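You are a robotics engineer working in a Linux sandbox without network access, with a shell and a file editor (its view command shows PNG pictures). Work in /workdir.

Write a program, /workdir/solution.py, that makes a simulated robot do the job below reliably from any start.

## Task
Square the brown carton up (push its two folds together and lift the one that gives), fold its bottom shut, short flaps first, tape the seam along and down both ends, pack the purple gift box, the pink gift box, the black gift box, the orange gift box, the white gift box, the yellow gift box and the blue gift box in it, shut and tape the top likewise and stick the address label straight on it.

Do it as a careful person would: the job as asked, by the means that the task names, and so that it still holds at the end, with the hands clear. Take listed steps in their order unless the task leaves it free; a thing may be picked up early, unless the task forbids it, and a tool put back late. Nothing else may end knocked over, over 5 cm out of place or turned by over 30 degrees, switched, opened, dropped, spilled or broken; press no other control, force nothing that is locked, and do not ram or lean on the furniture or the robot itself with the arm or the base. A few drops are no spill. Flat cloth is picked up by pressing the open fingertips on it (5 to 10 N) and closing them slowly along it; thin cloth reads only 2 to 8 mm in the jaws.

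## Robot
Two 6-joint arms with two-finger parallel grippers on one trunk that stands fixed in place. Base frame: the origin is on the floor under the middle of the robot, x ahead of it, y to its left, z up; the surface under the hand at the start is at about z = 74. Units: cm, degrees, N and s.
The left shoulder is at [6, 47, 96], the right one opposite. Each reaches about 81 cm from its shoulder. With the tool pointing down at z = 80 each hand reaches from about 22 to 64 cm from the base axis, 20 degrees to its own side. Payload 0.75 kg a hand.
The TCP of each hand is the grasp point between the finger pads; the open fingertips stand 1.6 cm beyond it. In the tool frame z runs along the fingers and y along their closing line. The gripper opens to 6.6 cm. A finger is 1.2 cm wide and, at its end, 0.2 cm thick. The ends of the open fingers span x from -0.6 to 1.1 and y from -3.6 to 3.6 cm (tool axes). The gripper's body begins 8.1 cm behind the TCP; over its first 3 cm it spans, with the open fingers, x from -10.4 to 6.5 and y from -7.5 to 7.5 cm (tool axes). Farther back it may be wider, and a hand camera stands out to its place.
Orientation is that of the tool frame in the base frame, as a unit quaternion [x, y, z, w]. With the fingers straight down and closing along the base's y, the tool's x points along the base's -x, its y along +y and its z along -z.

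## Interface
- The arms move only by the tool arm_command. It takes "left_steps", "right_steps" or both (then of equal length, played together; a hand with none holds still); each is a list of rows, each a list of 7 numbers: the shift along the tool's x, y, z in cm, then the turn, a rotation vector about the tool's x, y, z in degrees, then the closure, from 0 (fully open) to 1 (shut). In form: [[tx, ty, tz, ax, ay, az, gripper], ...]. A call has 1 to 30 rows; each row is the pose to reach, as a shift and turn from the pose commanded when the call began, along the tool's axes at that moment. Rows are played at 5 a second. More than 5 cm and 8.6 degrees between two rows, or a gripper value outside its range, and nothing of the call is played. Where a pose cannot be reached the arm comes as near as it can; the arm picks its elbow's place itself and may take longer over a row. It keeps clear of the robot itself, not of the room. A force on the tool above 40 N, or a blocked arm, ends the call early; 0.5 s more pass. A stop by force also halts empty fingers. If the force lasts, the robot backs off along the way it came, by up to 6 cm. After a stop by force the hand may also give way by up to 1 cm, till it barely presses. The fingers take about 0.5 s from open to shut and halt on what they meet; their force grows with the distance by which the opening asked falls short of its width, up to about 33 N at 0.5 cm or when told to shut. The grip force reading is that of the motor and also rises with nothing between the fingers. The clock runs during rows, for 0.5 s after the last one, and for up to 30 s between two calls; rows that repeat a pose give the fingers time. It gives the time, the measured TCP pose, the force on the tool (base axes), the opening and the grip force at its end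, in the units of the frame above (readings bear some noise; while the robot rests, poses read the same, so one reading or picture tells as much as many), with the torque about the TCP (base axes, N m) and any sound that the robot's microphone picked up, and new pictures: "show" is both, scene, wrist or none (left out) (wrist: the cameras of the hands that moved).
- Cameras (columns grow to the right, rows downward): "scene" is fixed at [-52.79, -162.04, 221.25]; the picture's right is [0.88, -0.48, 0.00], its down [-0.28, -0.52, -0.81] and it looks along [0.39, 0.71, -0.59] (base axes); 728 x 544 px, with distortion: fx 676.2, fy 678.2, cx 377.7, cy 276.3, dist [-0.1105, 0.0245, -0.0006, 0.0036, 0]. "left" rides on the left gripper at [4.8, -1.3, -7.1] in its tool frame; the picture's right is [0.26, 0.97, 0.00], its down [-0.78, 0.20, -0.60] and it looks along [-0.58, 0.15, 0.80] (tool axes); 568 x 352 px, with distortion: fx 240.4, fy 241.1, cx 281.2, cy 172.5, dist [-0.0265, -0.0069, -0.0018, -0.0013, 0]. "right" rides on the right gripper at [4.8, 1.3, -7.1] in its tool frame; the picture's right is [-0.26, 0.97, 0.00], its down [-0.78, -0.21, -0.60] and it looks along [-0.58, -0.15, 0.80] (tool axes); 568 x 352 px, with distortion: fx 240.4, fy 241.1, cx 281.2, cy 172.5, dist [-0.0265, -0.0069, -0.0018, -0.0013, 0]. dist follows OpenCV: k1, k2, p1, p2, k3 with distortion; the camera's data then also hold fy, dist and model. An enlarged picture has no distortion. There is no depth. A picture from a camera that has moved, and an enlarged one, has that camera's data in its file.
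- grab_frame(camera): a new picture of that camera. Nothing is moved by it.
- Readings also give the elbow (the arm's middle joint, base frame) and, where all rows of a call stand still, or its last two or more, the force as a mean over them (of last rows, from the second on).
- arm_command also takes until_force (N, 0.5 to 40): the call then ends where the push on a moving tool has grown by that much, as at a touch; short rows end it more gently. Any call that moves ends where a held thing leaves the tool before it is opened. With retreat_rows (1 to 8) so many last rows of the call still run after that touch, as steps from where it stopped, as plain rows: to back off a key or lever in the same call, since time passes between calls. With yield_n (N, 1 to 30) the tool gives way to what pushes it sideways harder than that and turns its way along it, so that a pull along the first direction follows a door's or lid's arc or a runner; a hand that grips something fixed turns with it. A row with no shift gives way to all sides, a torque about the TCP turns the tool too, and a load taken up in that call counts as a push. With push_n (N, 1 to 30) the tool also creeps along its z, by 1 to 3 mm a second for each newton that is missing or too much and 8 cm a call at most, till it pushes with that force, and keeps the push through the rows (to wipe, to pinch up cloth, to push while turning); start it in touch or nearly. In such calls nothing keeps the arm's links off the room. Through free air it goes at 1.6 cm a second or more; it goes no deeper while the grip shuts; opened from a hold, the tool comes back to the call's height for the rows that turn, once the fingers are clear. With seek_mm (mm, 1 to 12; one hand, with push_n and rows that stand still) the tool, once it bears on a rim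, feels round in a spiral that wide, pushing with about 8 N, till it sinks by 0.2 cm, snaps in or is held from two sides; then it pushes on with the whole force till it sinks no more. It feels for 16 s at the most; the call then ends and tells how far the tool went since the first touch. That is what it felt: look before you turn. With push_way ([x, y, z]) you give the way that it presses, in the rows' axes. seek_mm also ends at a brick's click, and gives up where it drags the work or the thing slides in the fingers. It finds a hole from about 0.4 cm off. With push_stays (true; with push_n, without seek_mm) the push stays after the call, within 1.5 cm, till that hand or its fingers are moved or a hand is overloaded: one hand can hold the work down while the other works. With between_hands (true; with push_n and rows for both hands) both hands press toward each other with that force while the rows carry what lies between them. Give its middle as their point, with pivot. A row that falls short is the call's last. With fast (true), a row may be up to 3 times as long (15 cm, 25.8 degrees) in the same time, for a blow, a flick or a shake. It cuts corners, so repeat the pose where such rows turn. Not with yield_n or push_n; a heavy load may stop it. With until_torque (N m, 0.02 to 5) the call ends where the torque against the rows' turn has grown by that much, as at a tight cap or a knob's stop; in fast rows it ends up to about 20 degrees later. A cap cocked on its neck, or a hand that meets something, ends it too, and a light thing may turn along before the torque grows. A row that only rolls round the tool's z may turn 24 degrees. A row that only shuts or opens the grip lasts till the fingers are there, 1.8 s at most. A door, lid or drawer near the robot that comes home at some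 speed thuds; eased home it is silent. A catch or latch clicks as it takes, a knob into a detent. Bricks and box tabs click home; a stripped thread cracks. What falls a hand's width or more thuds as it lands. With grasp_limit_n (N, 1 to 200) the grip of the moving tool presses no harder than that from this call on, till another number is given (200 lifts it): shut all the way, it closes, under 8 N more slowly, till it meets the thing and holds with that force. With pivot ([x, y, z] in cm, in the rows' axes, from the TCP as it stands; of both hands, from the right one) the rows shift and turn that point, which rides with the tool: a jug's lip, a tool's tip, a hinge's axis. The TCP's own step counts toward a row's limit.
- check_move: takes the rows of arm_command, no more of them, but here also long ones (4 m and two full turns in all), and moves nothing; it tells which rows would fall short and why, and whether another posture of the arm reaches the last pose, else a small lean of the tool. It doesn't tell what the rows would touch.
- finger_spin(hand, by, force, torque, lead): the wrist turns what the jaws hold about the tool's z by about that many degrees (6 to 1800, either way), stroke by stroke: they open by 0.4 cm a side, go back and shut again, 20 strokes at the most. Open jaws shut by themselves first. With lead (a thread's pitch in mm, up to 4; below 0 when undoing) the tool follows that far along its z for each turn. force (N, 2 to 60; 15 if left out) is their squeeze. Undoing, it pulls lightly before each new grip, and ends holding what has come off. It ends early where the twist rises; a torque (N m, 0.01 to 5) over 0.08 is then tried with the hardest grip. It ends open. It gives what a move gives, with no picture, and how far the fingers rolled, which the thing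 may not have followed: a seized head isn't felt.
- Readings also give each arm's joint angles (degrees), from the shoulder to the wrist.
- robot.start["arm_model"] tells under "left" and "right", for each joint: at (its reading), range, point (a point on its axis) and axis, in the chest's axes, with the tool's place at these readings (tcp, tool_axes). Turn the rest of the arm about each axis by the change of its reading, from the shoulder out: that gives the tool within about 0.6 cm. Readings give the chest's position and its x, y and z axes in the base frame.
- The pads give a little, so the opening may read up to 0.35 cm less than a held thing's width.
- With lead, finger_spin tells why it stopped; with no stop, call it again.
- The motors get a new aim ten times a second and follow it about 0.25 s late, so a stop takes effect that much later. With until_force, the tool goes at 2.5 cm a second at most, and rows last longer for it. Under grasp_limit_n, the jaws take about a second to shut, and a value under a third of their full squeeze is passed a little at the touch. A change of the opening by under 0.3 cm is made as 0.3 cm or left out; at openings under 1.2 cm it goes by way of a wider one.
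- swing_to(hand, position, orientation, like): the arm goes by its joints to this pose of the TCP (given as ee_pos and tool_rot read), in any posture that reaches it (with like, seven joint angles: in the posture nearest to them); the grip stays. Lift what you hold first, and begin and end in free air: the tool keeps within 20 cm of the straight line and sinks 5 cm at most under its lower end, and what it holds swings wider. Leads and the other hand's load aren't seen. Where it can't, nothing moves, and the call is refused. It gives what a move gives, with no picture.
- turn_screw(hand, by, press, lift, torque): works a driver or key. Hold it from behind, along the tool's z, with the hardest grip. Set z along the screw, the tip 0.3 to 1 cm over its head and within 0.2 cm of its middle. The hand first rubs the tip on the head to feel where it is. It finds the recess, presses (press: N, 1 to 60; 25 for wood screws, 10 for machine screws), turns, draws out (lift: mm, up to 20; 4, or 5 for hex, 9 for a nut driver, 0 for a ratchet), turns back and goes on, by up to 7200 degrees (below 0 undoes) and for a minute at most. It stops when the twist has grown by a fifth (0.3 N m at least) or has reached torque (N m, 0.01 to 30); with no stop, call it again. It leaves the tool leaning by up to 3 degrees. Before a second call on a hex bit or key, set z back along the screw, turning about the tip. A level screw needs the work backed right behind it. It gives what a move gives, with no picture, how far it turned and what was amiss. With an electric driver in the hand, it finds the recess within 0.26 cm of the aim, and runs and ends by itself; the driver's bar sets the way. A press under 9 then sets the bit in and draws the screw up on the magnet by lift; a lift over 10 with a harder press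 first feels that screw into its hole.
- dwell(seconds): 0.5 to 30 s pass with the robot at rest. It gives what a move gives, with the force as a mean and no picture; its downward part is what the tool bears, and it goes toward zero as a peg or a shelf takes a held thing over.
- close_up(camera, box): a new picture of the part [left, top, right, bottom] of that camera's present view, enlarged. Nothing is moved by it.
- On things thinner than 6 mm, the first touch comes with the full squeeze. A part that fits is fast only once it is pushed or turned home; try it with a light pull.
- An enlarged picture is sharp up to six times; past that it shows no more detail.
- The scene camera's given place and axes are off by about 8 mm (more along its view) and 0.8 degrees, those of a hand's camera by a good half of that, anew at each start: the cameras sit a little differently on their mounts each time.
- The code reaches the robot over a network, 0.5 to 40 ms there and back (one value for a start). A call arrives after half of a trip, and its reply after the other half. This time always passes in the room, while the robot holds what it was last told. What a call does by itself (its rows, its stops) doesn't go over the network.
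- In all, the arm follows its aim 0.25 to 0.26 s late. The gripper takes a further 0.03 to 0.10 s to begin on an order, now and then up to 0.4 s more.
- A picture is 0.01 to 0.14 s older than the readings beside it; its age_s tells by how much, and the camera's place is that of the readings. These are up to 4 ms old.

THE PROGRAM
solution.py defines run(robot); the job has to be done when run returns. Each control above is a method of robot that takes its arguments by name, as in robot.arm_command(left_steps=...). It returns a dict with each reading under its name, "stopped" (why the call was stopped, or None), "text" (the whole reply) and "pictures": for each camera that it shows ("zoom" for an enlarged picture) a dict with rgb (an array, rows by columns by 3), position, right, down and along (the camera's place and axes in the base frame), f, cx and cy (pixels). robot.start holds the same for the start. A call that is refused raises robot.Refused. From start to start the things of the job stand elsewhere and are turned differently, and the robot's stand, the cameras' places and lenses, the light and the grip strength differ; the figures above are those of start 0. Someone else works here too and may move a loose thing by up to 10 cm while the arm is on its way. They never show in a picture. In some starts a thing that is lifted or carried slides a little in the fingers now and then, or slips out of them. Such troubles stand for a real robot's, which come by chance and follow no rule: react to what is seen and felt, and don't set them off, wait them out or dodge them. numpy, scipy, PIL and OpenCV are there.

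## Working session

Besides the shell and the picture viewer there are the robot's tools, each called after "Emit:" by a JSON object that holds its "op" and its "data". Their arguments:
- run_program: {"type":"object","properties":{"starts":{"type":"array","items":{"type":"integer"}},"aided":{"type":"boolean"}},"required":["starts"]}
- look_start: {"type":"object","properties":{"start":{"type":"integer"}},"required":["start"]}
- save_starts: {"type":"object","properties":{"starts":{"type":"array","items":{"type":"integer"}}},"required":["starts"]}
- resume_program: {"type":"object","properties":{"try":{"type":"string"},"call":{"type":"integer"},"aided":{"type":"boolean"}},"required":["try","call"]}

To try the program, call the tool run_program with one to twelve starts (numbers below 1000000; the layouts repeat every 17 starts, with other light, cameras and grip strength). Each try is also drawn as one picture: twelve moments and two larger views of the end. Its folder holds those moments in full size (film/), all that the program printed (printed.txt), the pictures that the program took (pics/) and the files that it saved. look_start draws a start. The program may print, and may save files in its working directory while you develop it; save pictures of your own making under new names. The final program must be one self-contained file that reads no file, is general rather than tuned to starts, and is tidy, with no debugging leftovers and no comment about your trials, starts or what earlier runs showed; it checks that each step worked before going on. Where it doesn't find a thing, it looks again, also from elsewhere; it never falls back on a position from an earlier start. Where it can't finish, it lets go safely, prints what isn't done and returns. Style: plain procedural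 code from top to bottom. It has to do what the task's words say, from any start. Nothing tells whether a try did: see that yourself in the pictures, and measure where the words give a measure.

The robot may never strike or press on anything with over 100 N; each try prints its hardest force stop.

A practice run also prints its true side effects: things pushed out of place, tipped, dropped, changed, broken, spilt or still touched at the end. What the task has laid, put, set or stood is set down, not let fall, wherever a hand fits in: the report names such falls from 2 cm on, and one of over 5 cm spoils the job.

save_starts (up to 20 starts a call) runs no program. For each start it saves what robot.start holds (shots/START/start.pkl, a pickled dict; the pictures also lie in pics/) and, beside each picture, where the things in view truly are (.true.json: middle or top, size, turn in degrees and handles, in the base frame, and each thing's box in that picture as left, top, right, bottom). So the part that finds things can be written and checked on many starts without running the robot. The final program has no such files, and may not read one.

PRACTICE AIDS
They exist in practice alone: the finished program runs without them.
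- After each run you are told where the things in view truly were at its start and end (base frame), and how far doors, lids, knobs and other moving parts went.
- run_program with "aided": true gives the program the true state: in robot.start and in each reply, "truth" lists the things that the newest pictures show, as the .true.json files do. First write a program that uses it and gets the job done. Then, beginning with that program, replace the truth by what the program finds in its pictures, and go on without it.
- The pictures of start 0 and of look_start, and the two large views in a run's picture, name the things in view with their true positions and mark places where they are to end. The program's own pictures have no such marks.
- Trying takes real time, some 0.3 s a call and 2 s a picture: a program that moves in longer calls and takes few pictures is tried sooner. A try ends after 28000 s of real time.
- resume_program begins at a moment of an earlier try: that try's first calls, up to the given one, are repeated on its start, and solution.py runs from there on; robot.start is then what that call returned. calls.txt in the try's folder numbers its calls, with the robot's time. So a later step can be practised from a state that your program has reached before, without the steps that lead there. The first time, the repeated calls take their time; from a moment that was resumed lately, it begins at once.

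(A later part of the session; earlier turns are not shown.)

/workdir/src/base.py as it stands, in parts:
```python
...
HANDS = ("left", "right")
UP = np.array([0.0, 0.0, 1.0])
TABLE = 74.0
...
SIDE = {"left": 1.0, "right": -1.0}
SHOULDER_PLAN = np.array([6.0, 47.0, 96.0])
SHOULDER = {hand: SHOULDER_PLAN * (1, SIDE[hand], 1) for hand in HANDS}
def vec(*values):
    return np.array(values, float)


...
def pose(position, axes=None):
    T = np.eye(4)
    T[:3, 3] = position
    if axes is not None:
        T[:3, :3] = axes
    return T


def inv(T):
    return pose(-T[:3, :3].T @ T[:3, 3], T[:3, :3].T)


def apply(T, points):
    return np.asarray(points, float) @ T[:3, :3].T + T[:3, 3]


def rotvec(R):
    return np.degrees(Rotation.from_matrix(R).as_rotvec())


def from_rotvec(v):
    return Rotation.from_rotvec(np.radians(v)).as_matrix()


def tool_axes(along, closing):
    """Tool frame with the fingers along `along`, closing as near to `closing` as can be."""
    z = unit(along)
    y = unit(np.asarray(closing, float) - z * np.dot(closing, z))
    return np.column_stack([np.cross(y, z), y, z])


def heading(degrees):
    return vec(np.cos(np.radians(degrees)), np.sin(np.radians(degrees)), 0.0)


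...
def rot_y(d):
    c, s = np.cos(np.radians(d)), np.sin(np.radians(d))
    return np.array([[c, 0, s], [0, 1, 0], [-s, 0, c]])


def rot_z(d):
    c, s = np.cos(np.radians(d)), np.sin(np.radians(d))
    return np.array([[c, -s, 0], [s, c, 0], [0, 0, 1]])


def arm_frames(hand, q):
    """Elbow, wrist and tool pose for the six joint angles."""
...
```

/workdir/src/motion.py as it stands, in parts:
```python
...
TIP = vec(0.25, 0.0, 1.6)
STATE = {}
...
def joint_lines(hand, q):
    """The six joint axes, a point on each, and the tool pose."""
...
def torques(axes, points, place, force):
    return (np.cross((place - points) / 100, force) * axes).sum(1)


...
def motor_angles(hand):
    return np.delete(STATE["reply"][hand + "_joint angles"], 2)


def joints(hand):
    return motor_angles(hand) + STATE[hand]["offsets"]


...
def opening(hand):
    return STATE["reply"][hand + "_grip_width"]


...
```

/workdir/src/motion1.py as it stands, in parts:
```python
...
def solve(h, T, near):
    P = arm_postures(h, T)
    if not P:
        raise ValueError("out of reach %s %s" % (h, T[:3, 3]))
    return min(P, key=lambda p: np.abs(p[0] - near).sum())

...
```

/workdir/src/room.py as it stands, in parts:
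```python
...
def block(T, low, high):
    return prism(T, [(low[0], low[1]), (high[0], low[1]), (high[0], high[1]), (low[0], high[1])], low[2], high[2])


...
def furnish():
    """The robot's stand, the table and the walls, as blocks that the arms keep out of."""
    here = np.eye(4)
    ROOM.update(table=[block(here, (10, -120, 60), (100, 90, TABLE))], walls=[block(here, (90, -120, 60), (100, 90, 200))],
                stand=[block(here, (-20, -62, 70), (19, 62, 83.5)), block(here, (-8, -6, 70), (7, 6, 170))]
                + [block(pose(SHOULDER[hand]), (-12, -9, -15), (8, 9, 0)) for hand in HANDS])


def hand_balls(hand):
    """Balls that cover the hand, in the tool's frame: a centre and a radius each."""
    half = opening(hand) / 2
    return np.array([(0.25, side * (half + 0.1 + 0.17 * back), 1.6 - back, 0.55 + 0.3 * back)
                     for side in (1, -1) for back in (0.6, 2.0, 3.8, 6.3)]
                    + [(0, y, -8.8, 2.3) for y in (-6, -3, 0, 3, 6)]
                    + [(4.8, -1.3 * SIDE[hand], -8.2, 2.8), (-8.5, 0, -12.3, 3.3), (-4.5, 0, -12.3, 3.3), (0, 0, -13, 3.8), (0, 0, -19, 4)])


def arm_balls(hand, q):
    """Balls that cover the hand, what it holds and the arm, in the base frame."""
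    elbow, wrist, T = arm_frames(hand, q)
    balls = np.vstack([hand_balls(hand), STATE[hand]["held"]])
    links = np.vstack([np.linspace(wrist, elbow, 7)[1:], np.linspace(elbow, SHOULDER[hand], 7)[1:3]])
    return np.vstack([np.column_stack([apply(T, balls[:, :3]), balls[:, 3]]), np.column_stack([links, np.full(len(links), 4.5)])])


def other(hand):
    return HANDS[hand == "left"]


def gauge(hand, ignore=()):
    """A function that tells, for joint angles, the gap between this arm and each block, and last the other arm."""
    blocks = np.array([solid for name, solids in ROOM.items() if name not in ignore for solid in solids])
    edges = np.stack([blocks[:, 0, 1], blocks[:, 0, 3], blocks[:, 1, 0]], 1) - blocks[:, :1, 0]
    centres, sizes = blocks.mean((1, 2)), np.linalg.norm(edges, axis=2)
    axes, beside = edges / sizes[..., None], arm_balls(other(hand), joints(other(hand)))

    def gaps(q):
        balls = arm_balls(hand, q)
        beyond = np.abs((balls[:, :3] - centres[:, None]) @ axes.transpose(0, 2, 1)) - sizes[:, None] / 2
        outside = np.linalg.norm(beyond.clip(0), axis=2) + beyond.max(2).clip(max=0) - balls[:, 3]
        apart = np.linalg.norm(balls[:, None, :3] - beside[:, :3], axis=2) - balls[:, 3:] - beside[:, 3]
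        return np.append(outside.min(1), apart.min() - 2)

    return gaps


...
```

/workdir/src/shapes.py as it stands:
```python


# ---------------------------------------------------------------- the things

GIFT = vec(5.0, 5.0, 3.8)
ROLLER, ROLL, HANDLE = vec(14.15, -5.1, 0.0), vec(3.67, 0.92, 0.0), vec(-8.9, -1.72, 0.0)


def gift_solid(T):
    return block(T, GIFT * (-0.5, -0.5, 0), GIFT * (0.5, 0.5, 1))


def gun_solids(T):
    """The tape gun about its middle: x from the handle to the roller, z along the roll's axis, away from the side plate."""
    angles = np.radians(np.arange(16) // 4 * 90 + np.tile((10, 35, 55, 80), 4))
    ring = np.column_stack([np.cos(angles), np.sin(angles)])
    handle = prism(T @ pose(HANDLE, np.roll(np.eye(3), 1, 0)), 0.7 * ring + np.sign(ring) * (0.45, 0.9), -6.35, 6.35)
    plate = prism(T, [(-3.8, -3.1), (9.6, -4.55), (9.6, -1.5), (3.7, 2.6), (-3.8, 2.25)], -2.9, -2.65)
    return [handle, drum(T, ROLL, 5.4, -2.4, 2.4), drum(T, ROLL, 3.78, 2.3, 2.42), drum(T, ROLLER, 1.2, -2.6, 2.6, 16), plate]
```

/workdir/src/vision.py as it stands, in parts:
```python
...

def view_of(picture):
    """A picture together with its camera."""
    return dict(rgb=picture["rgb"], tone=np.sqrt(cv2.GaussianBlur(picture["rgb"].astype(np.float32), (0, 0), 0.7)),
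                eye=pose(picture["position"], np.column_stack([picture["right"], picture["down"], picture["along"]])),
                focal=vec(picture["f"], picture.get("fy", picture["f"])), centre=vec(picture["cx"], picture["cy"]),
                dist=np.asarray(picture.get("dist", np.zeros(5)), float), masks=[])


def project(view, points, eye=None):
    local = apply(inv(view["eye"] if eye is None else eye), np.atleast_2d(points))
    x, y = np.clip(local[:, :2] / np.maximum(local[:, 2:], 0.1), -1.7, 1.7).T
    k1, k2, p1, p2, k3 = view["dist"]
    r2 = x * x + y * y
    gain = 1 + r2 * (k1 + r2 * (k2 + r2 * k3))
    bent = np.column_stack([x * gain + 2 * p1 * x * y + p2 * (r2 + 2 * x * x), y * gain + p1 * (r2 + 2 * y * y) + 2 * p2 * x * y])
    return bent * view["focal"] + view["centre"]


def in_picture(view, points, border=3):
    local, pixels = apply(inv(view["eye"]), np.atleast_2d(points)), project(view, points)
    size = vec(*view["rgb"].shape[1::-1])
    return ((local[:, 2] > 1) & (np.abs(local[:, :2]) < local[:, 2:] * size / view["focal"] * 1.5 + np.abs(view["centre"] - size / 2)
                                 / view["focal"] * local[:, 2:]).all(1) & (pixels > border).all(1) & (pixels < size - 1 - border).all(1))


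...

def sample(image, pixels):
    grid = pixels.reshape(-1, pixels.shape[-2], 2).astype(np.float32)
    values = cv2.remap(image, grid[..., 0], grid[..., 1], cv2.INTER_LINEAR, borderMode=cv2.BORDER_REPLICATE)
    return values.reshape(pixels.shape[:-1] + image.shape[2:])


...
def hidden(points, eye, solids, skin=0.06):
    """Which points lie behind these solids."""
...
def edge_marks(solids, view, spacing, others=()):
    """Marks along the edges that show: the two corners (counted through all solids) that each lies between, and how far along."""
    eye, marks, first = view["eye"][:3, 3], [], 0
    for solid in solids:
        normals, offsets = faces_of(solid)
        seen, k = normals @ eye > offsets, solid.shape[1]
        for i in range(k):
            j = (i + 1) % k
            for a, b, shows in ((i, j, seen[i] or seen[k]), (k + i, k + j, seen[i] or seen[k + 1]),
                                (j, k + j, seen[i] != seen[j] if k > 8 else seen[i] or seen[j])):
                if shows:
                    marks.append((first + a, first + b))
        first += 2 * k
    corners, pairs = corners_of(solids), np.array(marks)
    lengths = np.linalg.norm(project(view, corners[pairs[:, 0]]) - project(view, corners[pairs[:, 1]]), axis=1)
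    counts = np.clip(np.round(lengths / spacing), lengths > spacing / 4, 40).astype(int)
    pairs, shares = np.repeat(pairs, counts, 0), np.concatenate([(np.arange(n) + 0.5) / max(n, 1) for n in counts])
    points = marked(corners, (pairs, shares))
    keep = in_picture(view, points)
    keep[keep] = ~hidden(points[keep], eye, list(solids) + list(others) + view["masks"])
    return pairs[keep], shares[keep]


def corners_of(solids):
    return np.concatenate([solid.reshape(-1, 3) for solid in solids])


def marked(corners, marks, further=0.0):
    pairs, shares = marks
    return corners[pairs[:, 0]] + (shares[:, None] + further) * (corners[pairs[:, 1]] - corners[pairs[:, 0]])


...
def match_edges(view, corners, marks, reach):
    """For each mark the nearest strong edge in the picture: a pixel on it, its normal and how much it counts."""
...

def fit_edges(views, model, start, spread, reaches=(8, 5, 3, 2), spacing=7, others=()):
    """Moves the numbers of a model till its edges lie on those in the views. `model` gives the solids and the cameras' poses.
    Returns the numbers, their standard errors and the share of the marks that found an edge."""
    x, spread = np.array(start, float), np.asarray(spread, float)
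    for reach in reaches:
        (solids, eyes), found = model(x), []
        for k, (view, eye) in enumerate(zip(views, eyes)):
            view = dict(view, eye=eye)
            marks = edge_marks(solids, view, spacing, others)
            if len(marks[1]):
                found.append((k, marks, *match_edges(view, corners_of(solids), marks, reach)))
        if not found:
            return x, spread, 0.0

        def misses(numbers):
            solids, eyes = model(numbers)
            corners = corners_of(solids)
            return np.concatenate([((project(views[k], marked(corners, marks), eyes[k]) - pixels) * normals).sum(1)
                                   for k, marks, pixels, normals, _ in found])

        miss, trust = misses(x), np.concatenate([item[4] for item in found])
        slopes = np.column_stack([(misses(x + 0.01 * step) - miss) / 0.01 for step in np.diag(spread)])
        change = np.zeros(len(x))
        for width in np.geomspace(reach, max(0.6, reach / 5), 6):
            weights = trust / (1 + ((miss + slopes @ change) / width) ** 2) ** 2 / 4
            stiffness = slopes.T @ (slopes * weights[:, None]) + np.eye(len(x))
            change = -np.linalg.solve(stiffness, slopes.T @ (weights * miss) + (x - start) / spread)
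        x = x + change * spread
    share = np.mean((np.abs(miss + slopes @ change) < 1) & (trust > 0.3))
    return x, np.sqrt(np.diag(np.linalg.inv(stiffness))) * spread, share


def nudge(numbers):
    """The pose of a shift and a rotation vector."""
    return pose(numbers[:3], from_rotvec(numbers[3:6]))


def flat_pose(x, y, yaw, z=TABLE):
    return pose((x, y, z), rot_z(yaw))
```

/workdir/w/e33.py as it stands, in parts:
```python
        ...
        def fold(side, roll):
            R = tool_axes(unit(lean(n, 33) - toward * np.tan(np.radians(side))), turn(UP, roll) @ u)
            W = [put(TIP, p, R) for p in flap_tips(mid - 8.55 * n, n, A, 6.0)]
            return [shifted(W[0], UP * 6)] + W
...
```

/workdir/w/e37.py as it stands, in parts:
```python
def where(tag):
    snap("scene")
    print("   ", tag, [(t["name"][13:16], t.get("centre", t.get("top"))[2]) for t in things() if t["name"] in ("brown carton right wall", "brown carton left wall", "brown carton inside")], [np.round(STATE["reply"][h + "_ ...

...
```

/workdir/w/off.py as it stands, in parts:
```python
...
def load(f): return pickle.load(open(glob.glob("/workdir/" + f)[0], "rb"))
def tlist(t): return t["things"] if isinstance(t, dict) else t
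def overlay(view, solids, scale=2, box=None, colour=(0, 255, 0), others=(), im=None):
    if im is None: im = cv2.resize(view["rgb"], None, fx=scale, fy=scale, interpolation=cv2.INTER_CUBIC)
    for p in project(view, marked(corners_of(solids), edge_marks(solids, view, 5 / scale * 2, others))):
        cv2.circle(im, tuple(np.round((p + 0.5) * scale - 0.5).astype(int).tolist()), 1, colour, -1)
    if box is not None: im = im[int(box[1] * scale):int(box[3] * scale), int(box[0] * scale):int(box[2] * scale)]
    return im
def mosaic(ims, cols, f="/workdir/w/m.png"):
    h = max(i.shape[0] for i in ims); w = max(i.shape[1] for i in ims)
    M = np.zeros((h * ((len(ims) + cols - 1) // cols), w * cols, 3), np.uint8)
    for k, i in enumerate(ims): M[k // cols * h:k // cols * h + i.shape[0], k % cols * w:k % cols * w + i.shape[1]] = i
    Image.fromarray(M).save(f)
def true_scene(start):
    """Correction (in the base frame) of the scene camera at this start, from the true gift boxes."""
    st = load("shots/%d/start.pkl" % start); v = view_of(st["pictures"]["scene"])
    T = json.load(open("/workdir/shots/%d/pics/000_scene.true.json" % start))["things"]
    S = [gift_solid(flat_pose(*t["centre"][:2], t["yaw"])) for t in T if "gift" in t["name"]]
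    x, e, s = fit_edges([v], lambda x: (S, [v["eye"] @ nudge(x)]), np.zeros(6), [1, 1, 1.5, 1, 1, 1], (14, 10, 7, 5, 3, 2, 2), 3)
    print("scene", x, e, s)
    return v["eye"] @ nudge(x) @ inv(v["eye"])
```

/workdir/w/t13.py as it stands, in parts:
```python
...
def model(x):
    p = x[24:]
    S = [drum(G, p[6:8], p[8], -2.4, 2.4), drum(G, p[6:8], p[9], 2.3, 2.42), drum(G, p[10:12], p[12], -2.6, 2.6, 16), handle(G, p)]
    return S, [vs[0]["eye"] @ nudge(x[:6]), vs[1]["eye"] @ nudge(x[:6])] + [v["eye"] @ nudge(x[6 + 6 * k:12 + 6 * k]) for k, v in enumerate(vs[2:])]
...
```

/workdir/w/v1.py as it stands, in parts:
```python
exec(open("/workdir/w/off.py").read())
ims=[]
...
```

View /workdir/w/m.png

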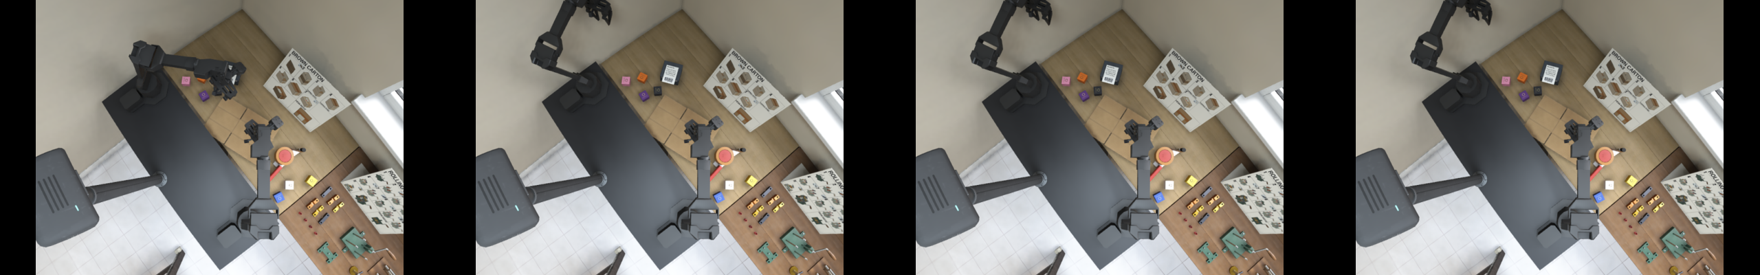

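```bash
cd /workdir && python3 - <<'E'
s=open("src/room.py").read()
s=s.replace('''walls=[block(here, (90, -120, 60), (100, 90, 200))],''','''
                walls=[block(here, (85, -120, 60), (100, 90, 200)), block(here, (-40, 64, 60), (100, 90, 200))],
                neighbour=[block(here, (20, -120, 60), (100, -66, 92)), block(here, (55, -120, 60), (100, -62, 112))],''').replace("TABLE))], \n","TABLE))],\n")
open("src/room.py","w").write(s)
s=open("src/vision.py").read()
a=s.index("def view_of"); b=s.index("def project")
s=s[:a]+'''MOUNT = {}


def view_of(picture, hand=None):
    """A picture with its camera, and how far off the arms are in each part of it."""
    view = dict(rgb=picture["rgb"], tone=np.sqrt(cv2.GaussianBlur(picture["rgb"].astype(np.float32), (0, 0), 0.7)), hand=hand,
                given=pose(picture["position"], np.column_stack([picture["right"], picture["down"], picture["along"]])),
                focal=vec(picture["f"], picture.get("fy", picture["f"])), centre=vec(picture["cx"], picture["cy"]),
                dist=np.asarray(picture.get("dist", np.zeros(5)), float), motors=hand and motor_angles(hand))
    view["eye"] = eye_of(view)
    balls = np.vstack([arm_balls(side, joints(side)) for side in HANDS])
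    centres, grid = balls[:, :3] - view["eye"][:3, 3], np.indices(view["rgb"][::4, ::4].shape[:2])[::-1]
    ranges = np.linalg.norm(centres, axis=1)
    ahead = rays(view, grid.reshape(2, -1).T * 4 + 1.5) @ centres.T
    hit = (ahead > 0) & (ranges ** 2 - ahead ** 2 < balls[:, 3] ** 2) & (ranges > balls[:, 3] + 2.5)
    view["arms"] = np.where(hit, ahead, 999).min(1).reshape(grid.shape[1:])
    return view


def eye_of(view):
    """Where the camera of this view truly was, as far as is known."""
    hand = view["hand"]
    if hand is None:
        return MOUNT["scene"] @ view["given"]
    return arm_frames(hand, view["motors"] + STATE[hand]["offsets"])[2] @ MOUNT[hand]


def mount_cameras():
    MOUNT["scene"] = np.eye(4)
    for hand in HANDS:
        s = SIDE[hand]
        MOUNT[hand] = pose((4.8, -1.3 * s, -7.1), tool_axes((-0.576, 0.153 * s, 0.803), (-0.776, 0.205 * s, -0.596)))


'''+s[b:]
a=s.index("def in_picture"); b=s.index("def sample")
s=s[:a]+'''def rays(view, pixels):
    matrix = np.array([[view["focal"][0], 0, view["centre"][0]], [0, view["focal"][1], view["centre"][1]], [0, 0, 1]])
    flat = cv2.undistortPoints(np.asarray(pixels, float).reshape(-1, 1, 2), matrix, view["dist"])[:, 0]
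    lines = np.column_stack([flat, np.ones(len(flat))]) @ view["eye"][:3, :3].T
    return lines / np.linalg.norm(lines, axis=1)[:, None]


def sight(view, points):
    """The pixels of these points, and which of them lie in the picture and clear of the arms."""
    pixels, offsets = project(view, points), np.atleast_2d(points) - view["eye"][:3, 3]
    size = vec(*view["rgb"].shape[1::-1])
    inside = (pixels > 3).all(1) & (pixels < size - 4).all(1) & (offsets @ view["eye"][:3, 2] > 1)
    pixels = pixels * inside[:, None]
    return pixels, inside & (np.linalg.norm(offsets, axis=1) < view["arms"][pixels[:, 1].astype(int) // 4, pixels[:, 0].astype(int) // 4])


'''+s[b:]
s=s.replace('''    keep = in_picture(view, points)
    keep[keep] = ~hidden(points[keep], eye, list(solids) + list(others) + view["masks"])''','''    keep = ~hidden(points, eye, list(solids) + list(others))''')
s=s.replace('''            marks = edge_marks(solids, view, spacing, others)
''','''            marks = edge_marks(solids, view, spacing, others)
            seen = sight(view, marked(corners_of(solids), marks))[1]
            marks = marks[0][seen], marks[1][seen]
''')
s=s.replace('''def nudge(''','''def edge_maps(view, slack):
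    """How strong an edge there is within `slack` pixels, for each of eight directions across it."""
    if ("edges", slack) not in view:
        tone = cv2.GaussianBlur(view["tone"], (0, 0), 0.6)
        dx, dy = (cv2.Sobel(tone, -1, *order) / 8 for order in ((1, 0), (0, 1)))
        across = [np.linalg.norm(dx * np.cos(a) + dy * np.sin(a), axis=2) for a in np.arange(8, dtype=np.float32) * np.pi / 8]
        clear = [np.maximum(across[k] - 1.5 * across[k - 4] - 0.03, 0) for k in range(8)]
        kernel = cv2.getStructuringElement(cv2.MORPH_ELLIPSE, (2 * slack + 1,) * 2)
        view["edges", slack] = np.array([cv2.GaussianBlur(cv2.dilate(c / (c + 0.15), kernel), (0, 0), 0.5 * slack + 0.3) for c in clear])
    return view["edges", slack]


def scale_at(view, point):
    """Pixels to a centimetre at this point."""
    return view["focal"][0] / max(5.0, (point - view["eye"][:3, 3]) @ view["eye"][:3, 2])


def edge_scores(view, solids, shifts, step, others=()):
    """For each shift of the solids: the strength of the edges that the picture has at theirs, summed, and how many marks showed."""
    corners = corners_of(solids)
    scale = scale_at(view, corners.mean(0))
    marks = edge_marks(solids, view, max(4.0, scale * step * 2), others)
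    points = marked(corners, marks)
    along = project(view, marked(corners, marks, 0.01)) - project(view, points)
    sectors = np.round(np.arctan2(along[:, 0], -along[:, 1]) / np.pi * 8).astype(int) % 8
    pixels, seen = sight(view, (shifts[:, None] + points).reshape(-1, 3))
    columns, rows = np.round(pixels).astype(int).T
    strengths = edge_maps(view, int(round(scale * step / 2)))[np.tile(sectors, len(shifts)), rows, columns] * seen
    return (strengths - 0.2 * seen).reshape(len(shifts), -1).sum(1), seen.reshape(len(shifts), -1).sum(1), len(points)


def search(views, model, guess, reach, turns, step=0.4, others=()):
    """The place and heading near the guess at which the model's edges best meet those in the views; and how well."""
    line = np.arange(-np.floor(reach / step), np.floor(reach / step) + 1) * step
    shifts = np.array([(x, y, 0) for x in line for y in line if np.hypot(x, y) <= reach])
    best = None, -1.0
    for yaw in guess[2] + np.asarray(turns, float):
        sums, _, totals = zip(*[edge_scores(view, model(guess[0], guess[1], yaw), shifts, step, others) for view in views])
        scores = sum(sums) / max(1, sum(totals))
        if scores.max() > best[1]:
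            best = vec(*(guess[:2] + shifts[scores.argmax(), :2]), yaw), scores.max()
    return best


def nudge(''')
open("src/vision.py","w").write(s)
s=open("src/shapes.py").read()
s=s.replace('''def gift_solid(T):
    return block(T, GIFT * (-0.5, -0.5, 0), GIFT * (0.5, 0.5, 1))
''','''def gift_solids(x, y, yaw, z=TABLE):
    return [block(flat_pose(x, y, yaw, z), GIFT * (-0.5, -0.5, 0), GIFT * (0.5, 0.5, 1))]


def flat_solids(x, y, yaw):
    """The flat carton about the middle of the long wall that it lies on: x toward its right fold."""
    T = flat_pose(x, y, yaw)
    return [block(T, (5.25, -13.65, 1.0), (29.1, 13.65, 1.37)),
            block(T @ pose((-12, 0, 0.55), rot_y(-2)), (-0.1, -13.3, -0.17), (16.75, 13.3, 0.17))]
''')
open("src/shapes.py","w").write(s)
s=open("w/off.py").read()
s=s[:s.index("def true_scene")]
s=s.replace("for p in project(view, marked(corners_of(solids), edge_marks(solids, view, 5 / scale * 2, others))):","P, ok = sight(view, marked(corners_of(solids), edge_marks(solids, view, 5 / scale * 2, others)))\n    for p in P[ok]:")
s+='''
def fresh():
    mount_cameras()
    for h in HANDS: STATE[h] = dict(offsets=np.zeros(6), held=np.zeros((0, 4))); SHOULDER[h] = SHOULDER_PLAN * (1, SIDE[h], 1)
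def stored(f):
    p = load(f) if not f.startswith("/") else pickle.load(open(f, "rb"))
    STATE["reply"] = {h + "_joint angles": np.insert(p["q"][h], 2, 0) for h in HANDS} | {h + "_grip_width": p["w"][h] for h in HANDS}
    v = view_of(p, {"l": "left", "r": "right"}.get(f.split("/")[-1][0])); v["file"] = f.split("/")[-1][:-4]; v["truth"] = p.get("truth"); v["slack"] = p.get("slack")
    return v
def start_view(s, cam="scene"):
    st = load("shots/%d/start.pkl" % s); STATE["reply"] = st
    return view_of(st["pictures"][cam], None if cam == "scene" else cam)
def start_truth(s):
    return {t["name"]: t for c in ("scene", "left", "right") for t in tlist(json.load(open("/workdir/shots/%d/pics/000_%s.true.json" % (s, c))))}
def run_views(d): return [stored(f) for f in sorted(glob.glob("/workdir/runs/%s/[lrzS][0-9]*.pkl" % d), key=lambda f: f[-7:])]
def shade(v):
    im = v["rgb"].copy(); m = cv2.resize((v["arms"] < 900).astype(np.uint8), im.shape[1::-1], interpolation=cv2.INTER_NEAREST) > 0
    im[m] = im[m] * 0.7 + (70, 0, 0); return im
fresh()
'''
open("w/off.py","w").write(s)
E
cat > w/v2.py <<'E'
exec(open("/workdir/w/off.py").read())
V=run_views("072_start12"); T=start_truth(12)
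S=[x for n,t in T.items() if "gift" in n for x in gift_solids(*t["centre"][:2],t["yaw"])]+flat_solids(*T["brown carton"]["centre"][:2],T["brown carton"]["yaw"])
print([v["file"] for v in V])
pick=[V[4],V[7],V[25],V[2]]+[v for v in V if v["file"][0]=="z"][3:5]
mosaic([overlay(v,S,1,im=shade(v))[:440,:600] for v in pick],3)
E
python3 w/v2.py
```

```text
Traceback (most recent call last):
  File "/workdir/w/v2.py", line 3, in <module>
    S=[x for n,t in T.items() if "gift" in n for x in gift_solids(*t["centre"][:2],t["yaw"])]+flat_solids(*T["brown carton"]["centre"][:2],T["brown carton"]["yaw"])
                                                                                                           ~^^^^^^^^^^^^^^^^
KeyError: 'brown carton'
```

View /workdir/w/m.png

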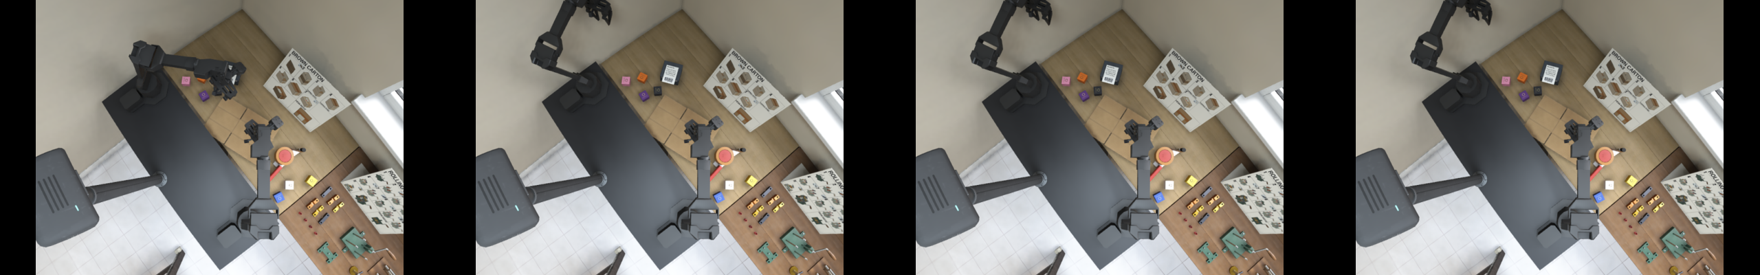

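```bash
cd /workdir && python3 - <<'E'
s=open("w/off.py").read()
s=s.replace('''    return {t["name"]: t for c in ("scene", "left", "right") for t in tlist(json.load(open("/workdir/shots/%d/pics/000_%s.true.json" % (s, c))))}
''','''    T = {t["name"]: t for c in ("scene", "left", "right") for t in tlist(json.load(open("/workdir/shots/%d/pics/000_%s.true.json" % (s % 17, c))))}
    i = T["brown carton inside"]; T.setdefault("brown carton", dict(centre=i["top"] + 4.5 * heading(i["yaw"] + 90), yaw=i["yaw"]))
    return {n.replace(" gift box", "").replace("brown ", "").replace("red tape ", "").replace("label feeder", "feeder").replace("address ", ""): vec(*t["centre"][:2], t["yaw"]) for n, t in T.items() if "yaw" in t and "centre" in t}
''')
s+='COL = ("purple", "pink", "black", "orange", "white", "yellow", "blue")\n'
open("w/off.py","w").write(s)
E
sed -i 's/^S=.*/S=[x for n in COL for x in gift_solids(*T[n])]+flat_solids(*T["carton"])/' w/v2.py; python3 w/v2.py
```

```text
['S003', 'z004', 'z005', 'z006', 'l009', 'l012', 'l014', 'l016', 'l018', 'l020', 'l022', 'l024', 'z025', 'l027', 'l029', 'l032', 'l034', 'l036', 'l038', 'l040', 'l042', 'z043', 'r048', 'r051', 'r053', 'r055', 'r057', 'r059', 'r061', 'r063', 'z064', 'r067', 'r070', 'r072', 'r074', 'r076', 'r078', 'r080', 'r082', 'z083']
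```

View /workdir/w/m.png

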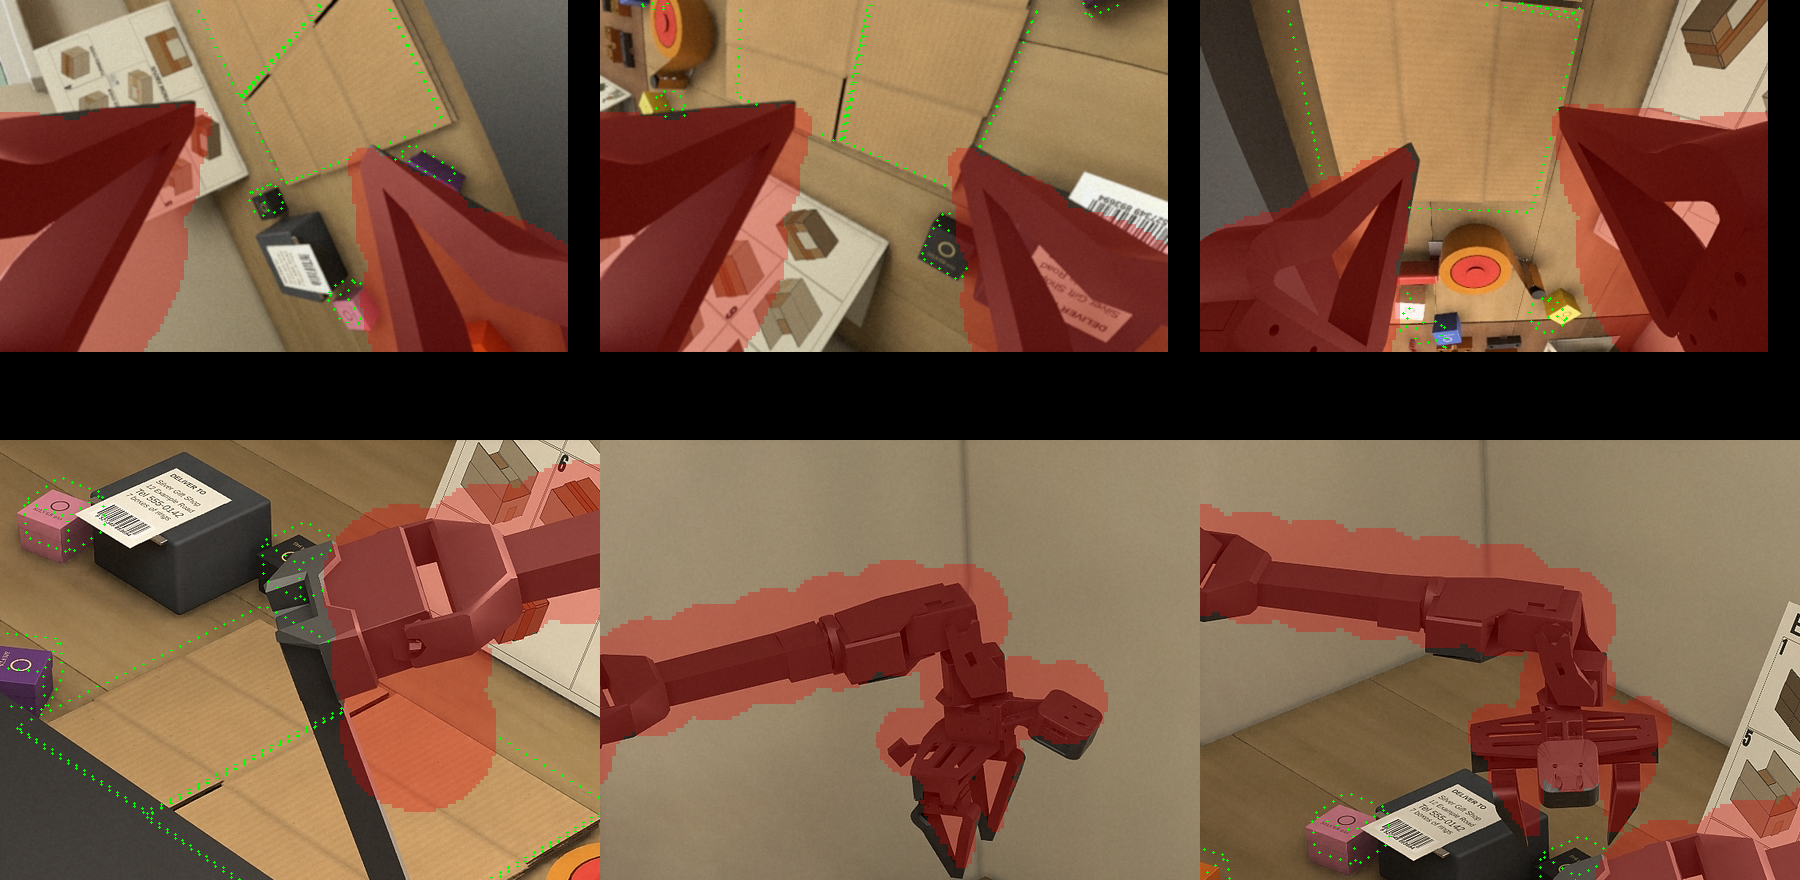

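```bash
cd /workdir && python3 - <<'E'
s=open("src/room.py").read()
s=s.replace('''(7, 6, 170))]
                + [block(pose(SHOULDER[hand]), (-12, -9, -15), (8, 9, 0)) for hand in HANDS])''','''(7, 6, 170))])''')
a=s.index("def hand_balls"); b=s.index("def other")
s=s[:a]+'''def hand_balls(hand):
    """Balls that cover the hand, in the tool's frame: a centre and a radius each."""
    half = opening(hand) / 2
    fingers_ = [(0.25 + edge * 0.2 * back, side * (half + 0.1 + 0.17 * back), 1.6 - back, 0.6 + 0.17 * back)
                for side in (1, -1) for edge in (1, -1) for back in (0.3, 1.5, 3.0, 4.7, 6.6)]
    rail = [(0, y, -8.8, 2.4) for y in (-6, -3, 0, 3, 6)]
    return np.array(fingers_ + rail + [(4.8, -1.3 * SIDE[hand], -8.2, 2.5), (-8.5, 0, -12, 3.4), (-4.5, 0, -12.3, 3),
                                       (0, 0, -13, 3.8), (0, 0, -19, 4)])


def balls_along(first, last, count, radius):
    return np.column_stack([np.linspace(first, last, count), np.full(count, radius)])


def arm_balls(hand, q):
    """Balls that cover the hand, what it holds and the arm, in the base frame; the last four are the arm's foot."""
    elbow, wrist, T = arm_frames(hand, q)
    balls = np.vstack([hand_balls(hand), STATE[hand]["held"]])
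    knee = SHOULDER[hand] + rot_z(-SIDE[hand] * q[0]) @ rot_y(q[1]) @ UP * 30
    return np.vstack([np.column_stack([apply(T, balls[:, :3]), balls[:, 3]]), balls_along(wrist, elbow, 7, 4.5)[1:],
                      balls_along(knee, SHOULDER[hand], 7, 4.0)[:6], balls_along(SHOULDER[hand], SHOULDER[hand] - 8 * UP, 2, 8.5)])


'''+s[b:]
s=s.replace('''    axes, beside = edges / sizes[..., None], arm_balls(other(hand), joints(other(hand)))
''','''    axes = edges / sizes[..., None]
    beside = np.vstack([arm_balls(other(hand), joints(other(hand))) + (0, 0, 0, 2), arm_balls(hand, joints(hand))[-2:]])
''').replace("balls = arm_balls(hand, q)\n        beyond","balls = arm_balls(hand, q)[:-4]\n        beyond").replace("apart.min() - 2)","apart.min())")
s=s.replace("and last the other arm.","and last the other arm or its own foot.")
open("src/room.py","w").write(s)
s=open("src/vision.py").read()
a=s.index("def edge_scores"); b=s.index("def nudge")
s=s[:a]+'''def edge_scores(view, solids, moves, step, others=()):
    """For each of these moves of the solids, the summed strength of the picture's edges at theirs; and the number of marks."""
    corners = corners_of(solids)
    marks = edge_marks(solids, view, max(4.0, step * 2), others)
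    points = marked(corners, marks)
    along = project(view, marked(corners, marks, 0.01)) - project(view, points)
    sectors = np.round(np.arctan2(along[:, 0], -along[:, 1]) / np.pi * 8).astype(int) % 8
    pixels, seen = sight(view, (points @ moves[:, :3, :3].transpose(0, 2, 1) + moves[:, None, :3, 3]).reshape(-1, 3))
    columns, rows = np.round(pixels).astype(int).T
    strengths = edge_maps(view, int(round(step / 2)))[np.tile(sectors, len(moves)), rows, columns]
    return ((strengths - 0.2) * seen).reshape(len(moves), -1).sum(1), len(points)


def disc(reach, step):
    line = np.arange(-np.floor(reach / step), np.floor(reach / step) + 1) * step
    return np.array([(x, y, 0) for x in line for y in line if np.hypot(x, y) <= reach])


def search(views, model, guess, reach, turns, step=0.4, others=()):
    """The place and heading near the guess at which the model's edges best meet those in the views; and how well."""
    moves, best = np.array([pose(shift) for shift in disc(reach, step)]), (None, -1.0)
    for yaw in guess[2] + np.asarray(turns, float):
        solids = model(guess[0], guess[1], yaw)
        sums, counts = zip(*[edge_scores(view, solids, moves, step * scale_at(view, solids[0][1, 0]), others) for view in views])
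        scores = sum(sums) / max(1, sum(counts))
        if scores.max() > best[1]:
            best = vec(*(guess[:2] + moves[scores.argmax(), :2, 3]), yaw), scores.max()
    return best


def settle(view, solids, reach=7.0):
    """Turns the view's camera till the solids lie best on the picture."""
    eye, best = view["eye"], (view["eye"], -np.inf)
    moves = eye @ np.array([pose((0, 0, 0), from_rotvec(tilt)) for tilt in disc(reach, 0.8)]) @ inv(eye)
    for roll in (-3, -1, 1, 3):
        rolled = eye @ pose((0, 0, 0), rot_z(roll))
        scores = edge_scores(dict(view, eye=rolled), solids, moves, 4.5)[0]
        if scores.max() > best[1]:
            best = inv(moves[scores.argmax()]) @ rolled, scores.max()
    view["eye"] = best[0]


'''+s[b:]
s=s.replace('''    if ("edges", slack) not in view:''','''    if slack not in view["edges"]:''').replace('view["edges", slack]','view["edges"][slack]').replace("motors=hand and motor_angles(hand))","motors=hand and motor_angles(hand), edges={})")
a=s.index("def fit_edges"); b=s.index("def edge_maps")
s=s[:a]+'''def fit_edges(views, model, start, spread, reaches=(8, 5, 3, 2), spacing=7, others=()):
    """Moves the numbers of a model till its edges lie on those in the views. `model` gives the solids, and may move the
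    views' cameras. Returns the numbers, their standard errors and the share of the marks that found an edge."""
    x, spread = np.array(start, float), np.asarray(spread, float)
    eyes = [view["eye"] for view in views]
    for reach in reaches:
        solids, found = model(x), []
        corners = corners_of(solids)
        for view, eye in zip(views, eyes):
            placed = dict(view, eye=eye)
            marks = edge_marks(solids, placed, spacing, others)
            seen = sight(placed, marked(corners, marks))[1]
            if seen.any():
                marks = marks[0][seen], marks[1][seen]
                found.append((view, marks, *match_edges(placed, corners, marks, reach)))
        if not found:
            return x, spread, 0.0

        def misses(numbers):
            moved = corners_of(model(numbers))
            return np.concatenate([((project(view, marked(moved, marks)) - pixels) * normals).sum(1)
                                   for view, marks, pixels, normals, _ in found])

        miss, trust = misses(x), np.concatenate([item[4] for item in found])
        slopes = np.column_stack([(misses(x + 0.01 * step) - miss) / 0.01 for step in np.diag(spread)])
        change = np.zeros(len(x))
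        for width in np.geomspace(max(reach, 3 * np.median(np.abs(miss))), max(0.7, reach / 5), 7):
            weights = trust / (1 + ((miss + slopes @ change) / width) ** 2) ** 2 / 4
            stiffness = slopes.T @ (slopes * weights[:, None]) + np.eye(len(x))
            change = -np.linalg.solve(stiffness, slopes.T @ (weights * miss) + (x - start) / spread)
        x = x + change * spread
        model(x)
        eyes = [view["eye"] for view in views]
    share = np.mean((np.abs(miss + slopes @ change) < 1.2) & (trust > 0.3))
    return x, np.sqrt(np.diag(np.linalg.inv(stiffness))) * spread, share


'''+s[b:]
s=s.replace("def project(view, points, eye=None):\n    local = apply(inv(view[\"eye\"] if eye is None else eye), np.atleast_2d(points))","def project(view, points):\n    local = apply(inv(view[\"eye\"]), np.atleast_2d(points))")
open("src/vision.py","w").write(s)
E
cat > w/v3.py <<'E'
exec(open("/workdir/w/off.py").read())
import time
def pervw(run, s):
    fresh(); V=run_views(run); T=start_truth(s)
    S=[x for n in COL for x in gift_solids(*T[n])]; F=flat_solids(*T["carton"])
    out=[]
    for v in V:
        if not v["hand"]: continue
        e0=v["eye"].copy(); settle(v,S+F); e1=v["eye"].copy()
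        def model(x): v["eye"]=e1@nudge(x); return S+F
        x,e,sh=fit_edges([v],model,np.zeros(6),[1.2,1.2,1.2,3,3,3],(7,5,3,2),5)
        d=inv(e0)@v["eye"]
        print(v["file"],v["motors"].round().astype(int),d[:3,3].round(1),rotvec(d[:3,:3]).round(1),e.round(2)[[2,3,5]],round(sh,2))
    return V,S,F
if __name__=="__main__":
    t=time.time(); V,S,F=pervw("072_start12",12); print(time.time()-t)
    mosaic([overlay(v,S+F,1)[::2,::2] for v in V if v["hand"]][::2],6)
E
python3 w/v3.py
```

```text
l009 [ 76 -21 144 126 -24 -25] [-0.2 -0.2  0.4] [ 0.5 -1.  -0. ] [0.07 0.29 0.18] 0.69
l012 [101 -11 120 -23  84 100] [ 0.4  0.5 -0.6] [ 2.6 -1.  -0.2] [0.18 0.6  0.34] 0.42
l014 [ 27 -16 130   1  60  23] [ 0.  -0.1 -0.4] [-0.4  0.2  3.7] [0.15 0.59 0.29] 0.51
l016 [25 20 93 38 71  7] [ 0.2 -0.5  0.7] [-0.9  1.   1.4] [0.13 0.57 0.2 ] 0.83
l018 [ 62  11 108 -16  93  19] [-0.2 -0.   0.7] [-1.4  1.4  0.3] [0.08 0.29 0.14] 0.75
l020 [ 58  46  38 -16 116 107] [ 0.  -0.1  0.9] [-1.2  0.4 -1.1] [0.14 0.38 0.39] 0.67
l022 [ 68  36  72 -31  74 -71] [0.6 0.  0.7] [ 0.3 -0.2  0.3] [0.05 0.56 0.23] 0.71
l024 [ 24  23  61   1  93 -38] [ 0.6  0.3 -0.4] [ 0.3 -0.2  1.6] [0.62 1.29 0.4 ] 0.7
l027 [-10   9 116  39  74 -73] [-0.3 -0.1  0.6] [1.2 1.  0.3] [0.07 0.22 0.21] 0.73
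l029 [ 51  31  54  -6  92 -77] [-0.5  0.1  0.6] [0.8 1.4 0.1] [0.11 0.33 0.38] 0.8
l032 [-45  -3 135  28  78   6] [-0.2 -0.3  0.4] [-1.6  2.2  1.5] [0.26 1.14 0.34] 0.89
l034 [ 82  11 117 -23  88  64] [0.  0.1 0.6] [-1.9  0.4 -0.2] [0.12 0.24 0.18] 0.7
l036 [ 38  20  72  10  85 -48] [-0.2 -0.1  0.8] [0.6 1.2 0.3] [0.11 0.19 0.26] 0.89
l038 [ -36   -6  121   17   81 -142] [-0.1  0.2  0.7] [ 1.2 -0.6 -0.9] [0.16 0.17 0.31] 0.75
l040 [ 14 -21 134 -10  59 -52] [0.2 0.1 0.5] [0.5 0.4 0.6] [0.09 0.27 0.25] 0.79
l042 [ 50  38  56  -3  85 -78] [-0.6  0.3  0.6] [1.1 1.5 0.6] [0.12 0.35 0.33] 0.76
r048 [ 61  20  90 -12  59  62] [-0.3  0.2  0.2] [-3.8 -2.3  1.8] [0.38 1.09 0.34] 0.36
r051 [  6  42  51  -9  96 -14] [-0.2  0.6 -1.2] [ 0.8 -1.3  2.5] [0.36 1.58 1.3 ] 0.98
r053 [ 28   3 122 -44  45  99] [ 0.4  0.6 -0.6] [-0.  -3.5  1.8] [0.21 0.76 0.38] 0.72
r055 [ 53  28  72   1  71 120] [-0.2  0.1 -0. ] [-1.7 -2.7  1.1] [0.1  0.16 0.16] 0.83
r057 [ 38 -15 116  -8  88  94] [ 0.1  0.4 -0.9] [-0.2 -3.   1.8] [0.37 1.04 1.04] 0.88
r059 [ 42 -39 145 -21  71  94] [ 0.2  0.7 -0.8] [ 0.4 -3.2  2. ] [0.21 0.79 1.05] 0.94
r061 [ 36   0 133  61  27 -17] [ 0.2  0.9 -0.1] [ 2.  -2.2  2.7] [0.39 0.76 0.27] 0.72
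r063 [  0  -3 113  -3  66 -72] [ 0.2  0.3 -0.9] [ 0.3 -1.8  2.8] [0.08 0.29 0.25] 0.83
r067 [ 72 -20 128 154 -84   6] [ 0.5  0.2 -1. ] [ 1.7 -2.9  1.9] [0.57 1.25 0.99] 0.91
r070 [ 18  27  72  34  94 -15] [ 0.5  0.5 -2. ] [ 0.5 -2.9  2.4] [0.22 0.49 0.24] 0.89
r072 [-13 -18 131   0  64  -3] [ 0.1  0.7 -1. ] [ 1.6 -2.1  2.7] [0.23 0.87 0.62] 0.9
r074 [ 32  31  87 -35  94  20] [-0.3  0.2 -0.7] [ 0.7 -2.4  2. ] [0.3  1.26 1.01] 0.87
r076 [49 37 59  6 85 54] [0.1 0.  0.2] [ 0.9 -2.3  2.5] [0.39 1.32 0.28] 0.62
r078 [ 47   5 106 -34  92  36] [-0.1  0.3 -0.8] [ 0.5 -2.7  2. ] [0.32 1.26 0.77] 0.88
r080 [-33  -8 126  28  63 -97] [ 0.4  0.4 -0.7] [ 0.3 -1.8  2.6] [0.11 0.39 0.17] 0.83
r082 [ 69   7 114 -35  47  15] [-0.3  0.1 -0.9] [ 0.8 -2.8  2. ] [0.09 0.46 0.47] 0.92
4.399708032608032
```

View /workdir/w/m.png

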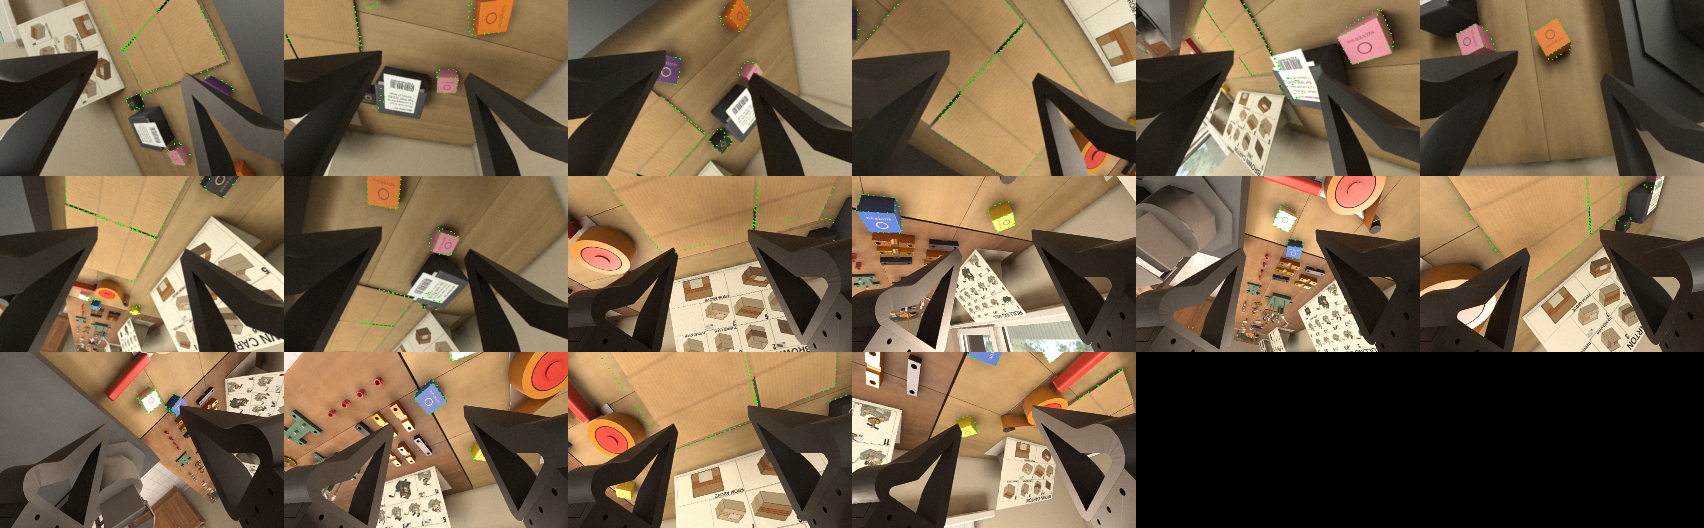

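```bash
cd /workdir && cat > w/v4.py <<'E'
exec(open("/workdir/w/off.py").read())
def grav(hand,q):
    axes, points, T = joint_lines(hand, q); w=np.zeros(6)
    for kg, centre, j in ((0.8, 0.3*points[1]+0.7*points[2],2),(0.75,0.4*points[2]+0.6*points[3],3),(0.9,apply(T,(-1,0,-13)),6)):
        w[:j]+=torques(axes,points,centre,-9.81*kg*UP)[:j]
    return w
def feed(x,y,yaw): return [block(flat_pose(x,y,yaw),(-6,-4.3,0),(6,5.9,7.4))]
def study(run,s,variants):
    fresh(); V=run_views(run); T=start_truth(s)
    for v in V:
        for t in tlist(v["truth"] or []):
            if t["name"]=="red tape gun": T["gun"]=vec(*t["centre"][:2],t["yaw"])
    S=[x for n in COL for x in gift_solids(*T[n])]+flat_solids(*T["carton"])
    O=feed(*T["feeder"])+(gun_solids(flat_pose(*T["gun"],76.9)) if "gun" in T else [])
    for h in HANDS:
        W=[v for v in V if v["hand"]==h]
        for v in W: settle(v,S); v["settled"]=v["eye"]; v["g"]=grav(h,v["motors"]); v["fk"]=None
        M0=MOUNT[h]
        for name in variants:
            def eye(v,x):
                q=v["motors"]+x[:6]
                if "flex" in name: q=q+x[17:23]*v["g"]/vec(1,6,3,.7,1,.1)
                if "play" in name: q=q+x[23:29]*np.tanh(v["g"]/vec(1,.5,.3,.1,.1,.03))
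                if "slack" in name: q=q+x[29:35]*v["slack"][h]
                if "gain" in name: q=q+x[35:41]*(v["motors"]-vec(30,10,90,0,80,0))/60
                B=pose(SHOULDER[h]+x[6:9],from_rotvec([x[15],x[16],0]) if "tilt" in name else np.eye(3))@pose(-SHOULDER[h])
                return B@arm_frames(h,q)[2]@M0@nudge(x[9:15])
            def model(x):
                for v in W: v["eye"]=eye(v,x)
                return S
            for v in W: v["eye"]=v["settled"]
            sp=np.r_[1,1,1,2,2,2,.6,.6,.6,.4,.4,.4,1,1,1,.5,.5,[.7]*24]
            n=41 if name!="base" else 17
            x,e,sh=fit_edges(W,lambda x:model(np.r_[x,np.zeros(41-n)]),np.zeros(n),sp[:n],(7,6,4,3,2),6,O)
            x=np.r_[x,np.zeros(41-n)]; res=[]
            for v in W:
                e1=eye(v,x); v["eye"]=e1
                def m(y): v["eye"]=e1@nudge(y); return S
                y,ee,s2=fit_edges([v],m,np.zeros(6),[.3,.3,.3,1,1,1],(5,3,2),5,O)
                tip=apply(v["eye"]@inv(M0),TIP)-apply(e1@inv(M0),TIP); far=apply(v["eye"],(0,-12,28))-apply(e1,(0,-12,28))
                res.append([np.linalg.norm(tip),np.linalg.norm(far),np.linalg.norm(y[3:])])
            print(s,h,name,"share",round(sh,2),"rms tip/far/deg",np.sqrt(np.mean(np.square(res),0)),"med",np.median(res,0))
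            print("     off",x[:6].round(1),"base",x[6:9].round(1),"mount",x[9:15].round(1),*[(k,x[a:b].round(1).tolist()) for k,a,b in (("tilt",15,17),("flex",17,23),("play",23,29),("slack",29,35),("gain",35,41)) if k in name])
if __name__=="__main__":
  for run,s in (("072_start12",12),("072_start16",16),("071_start4",4)):
    study(run,s,("base","tilt flex play slack gain"))
E
time python3 w/v4.py
```

```text
Traceback (most recent call last):
  File "/workdir/w/v4.py", line 46, in <module>
    study(run,s,("base","tilt flex play slack gain"))
    ~~~~~^^^^^^^^^^^^^^^^^^^^^^^^^^^^^^^^^^^^^^^^^^^^
  File "/workdir/w/v4.py", line 14, in study
    O=feed(*T["feeder"])+(gun_solids(flat_pose(*T["gun"],76.9)) if "gun" in T else [])
            ~^^^^^^^^^^
KeyError: 'feeder'

real	0m1.070s
user	0m1.747s
sys	0m0.215s
```

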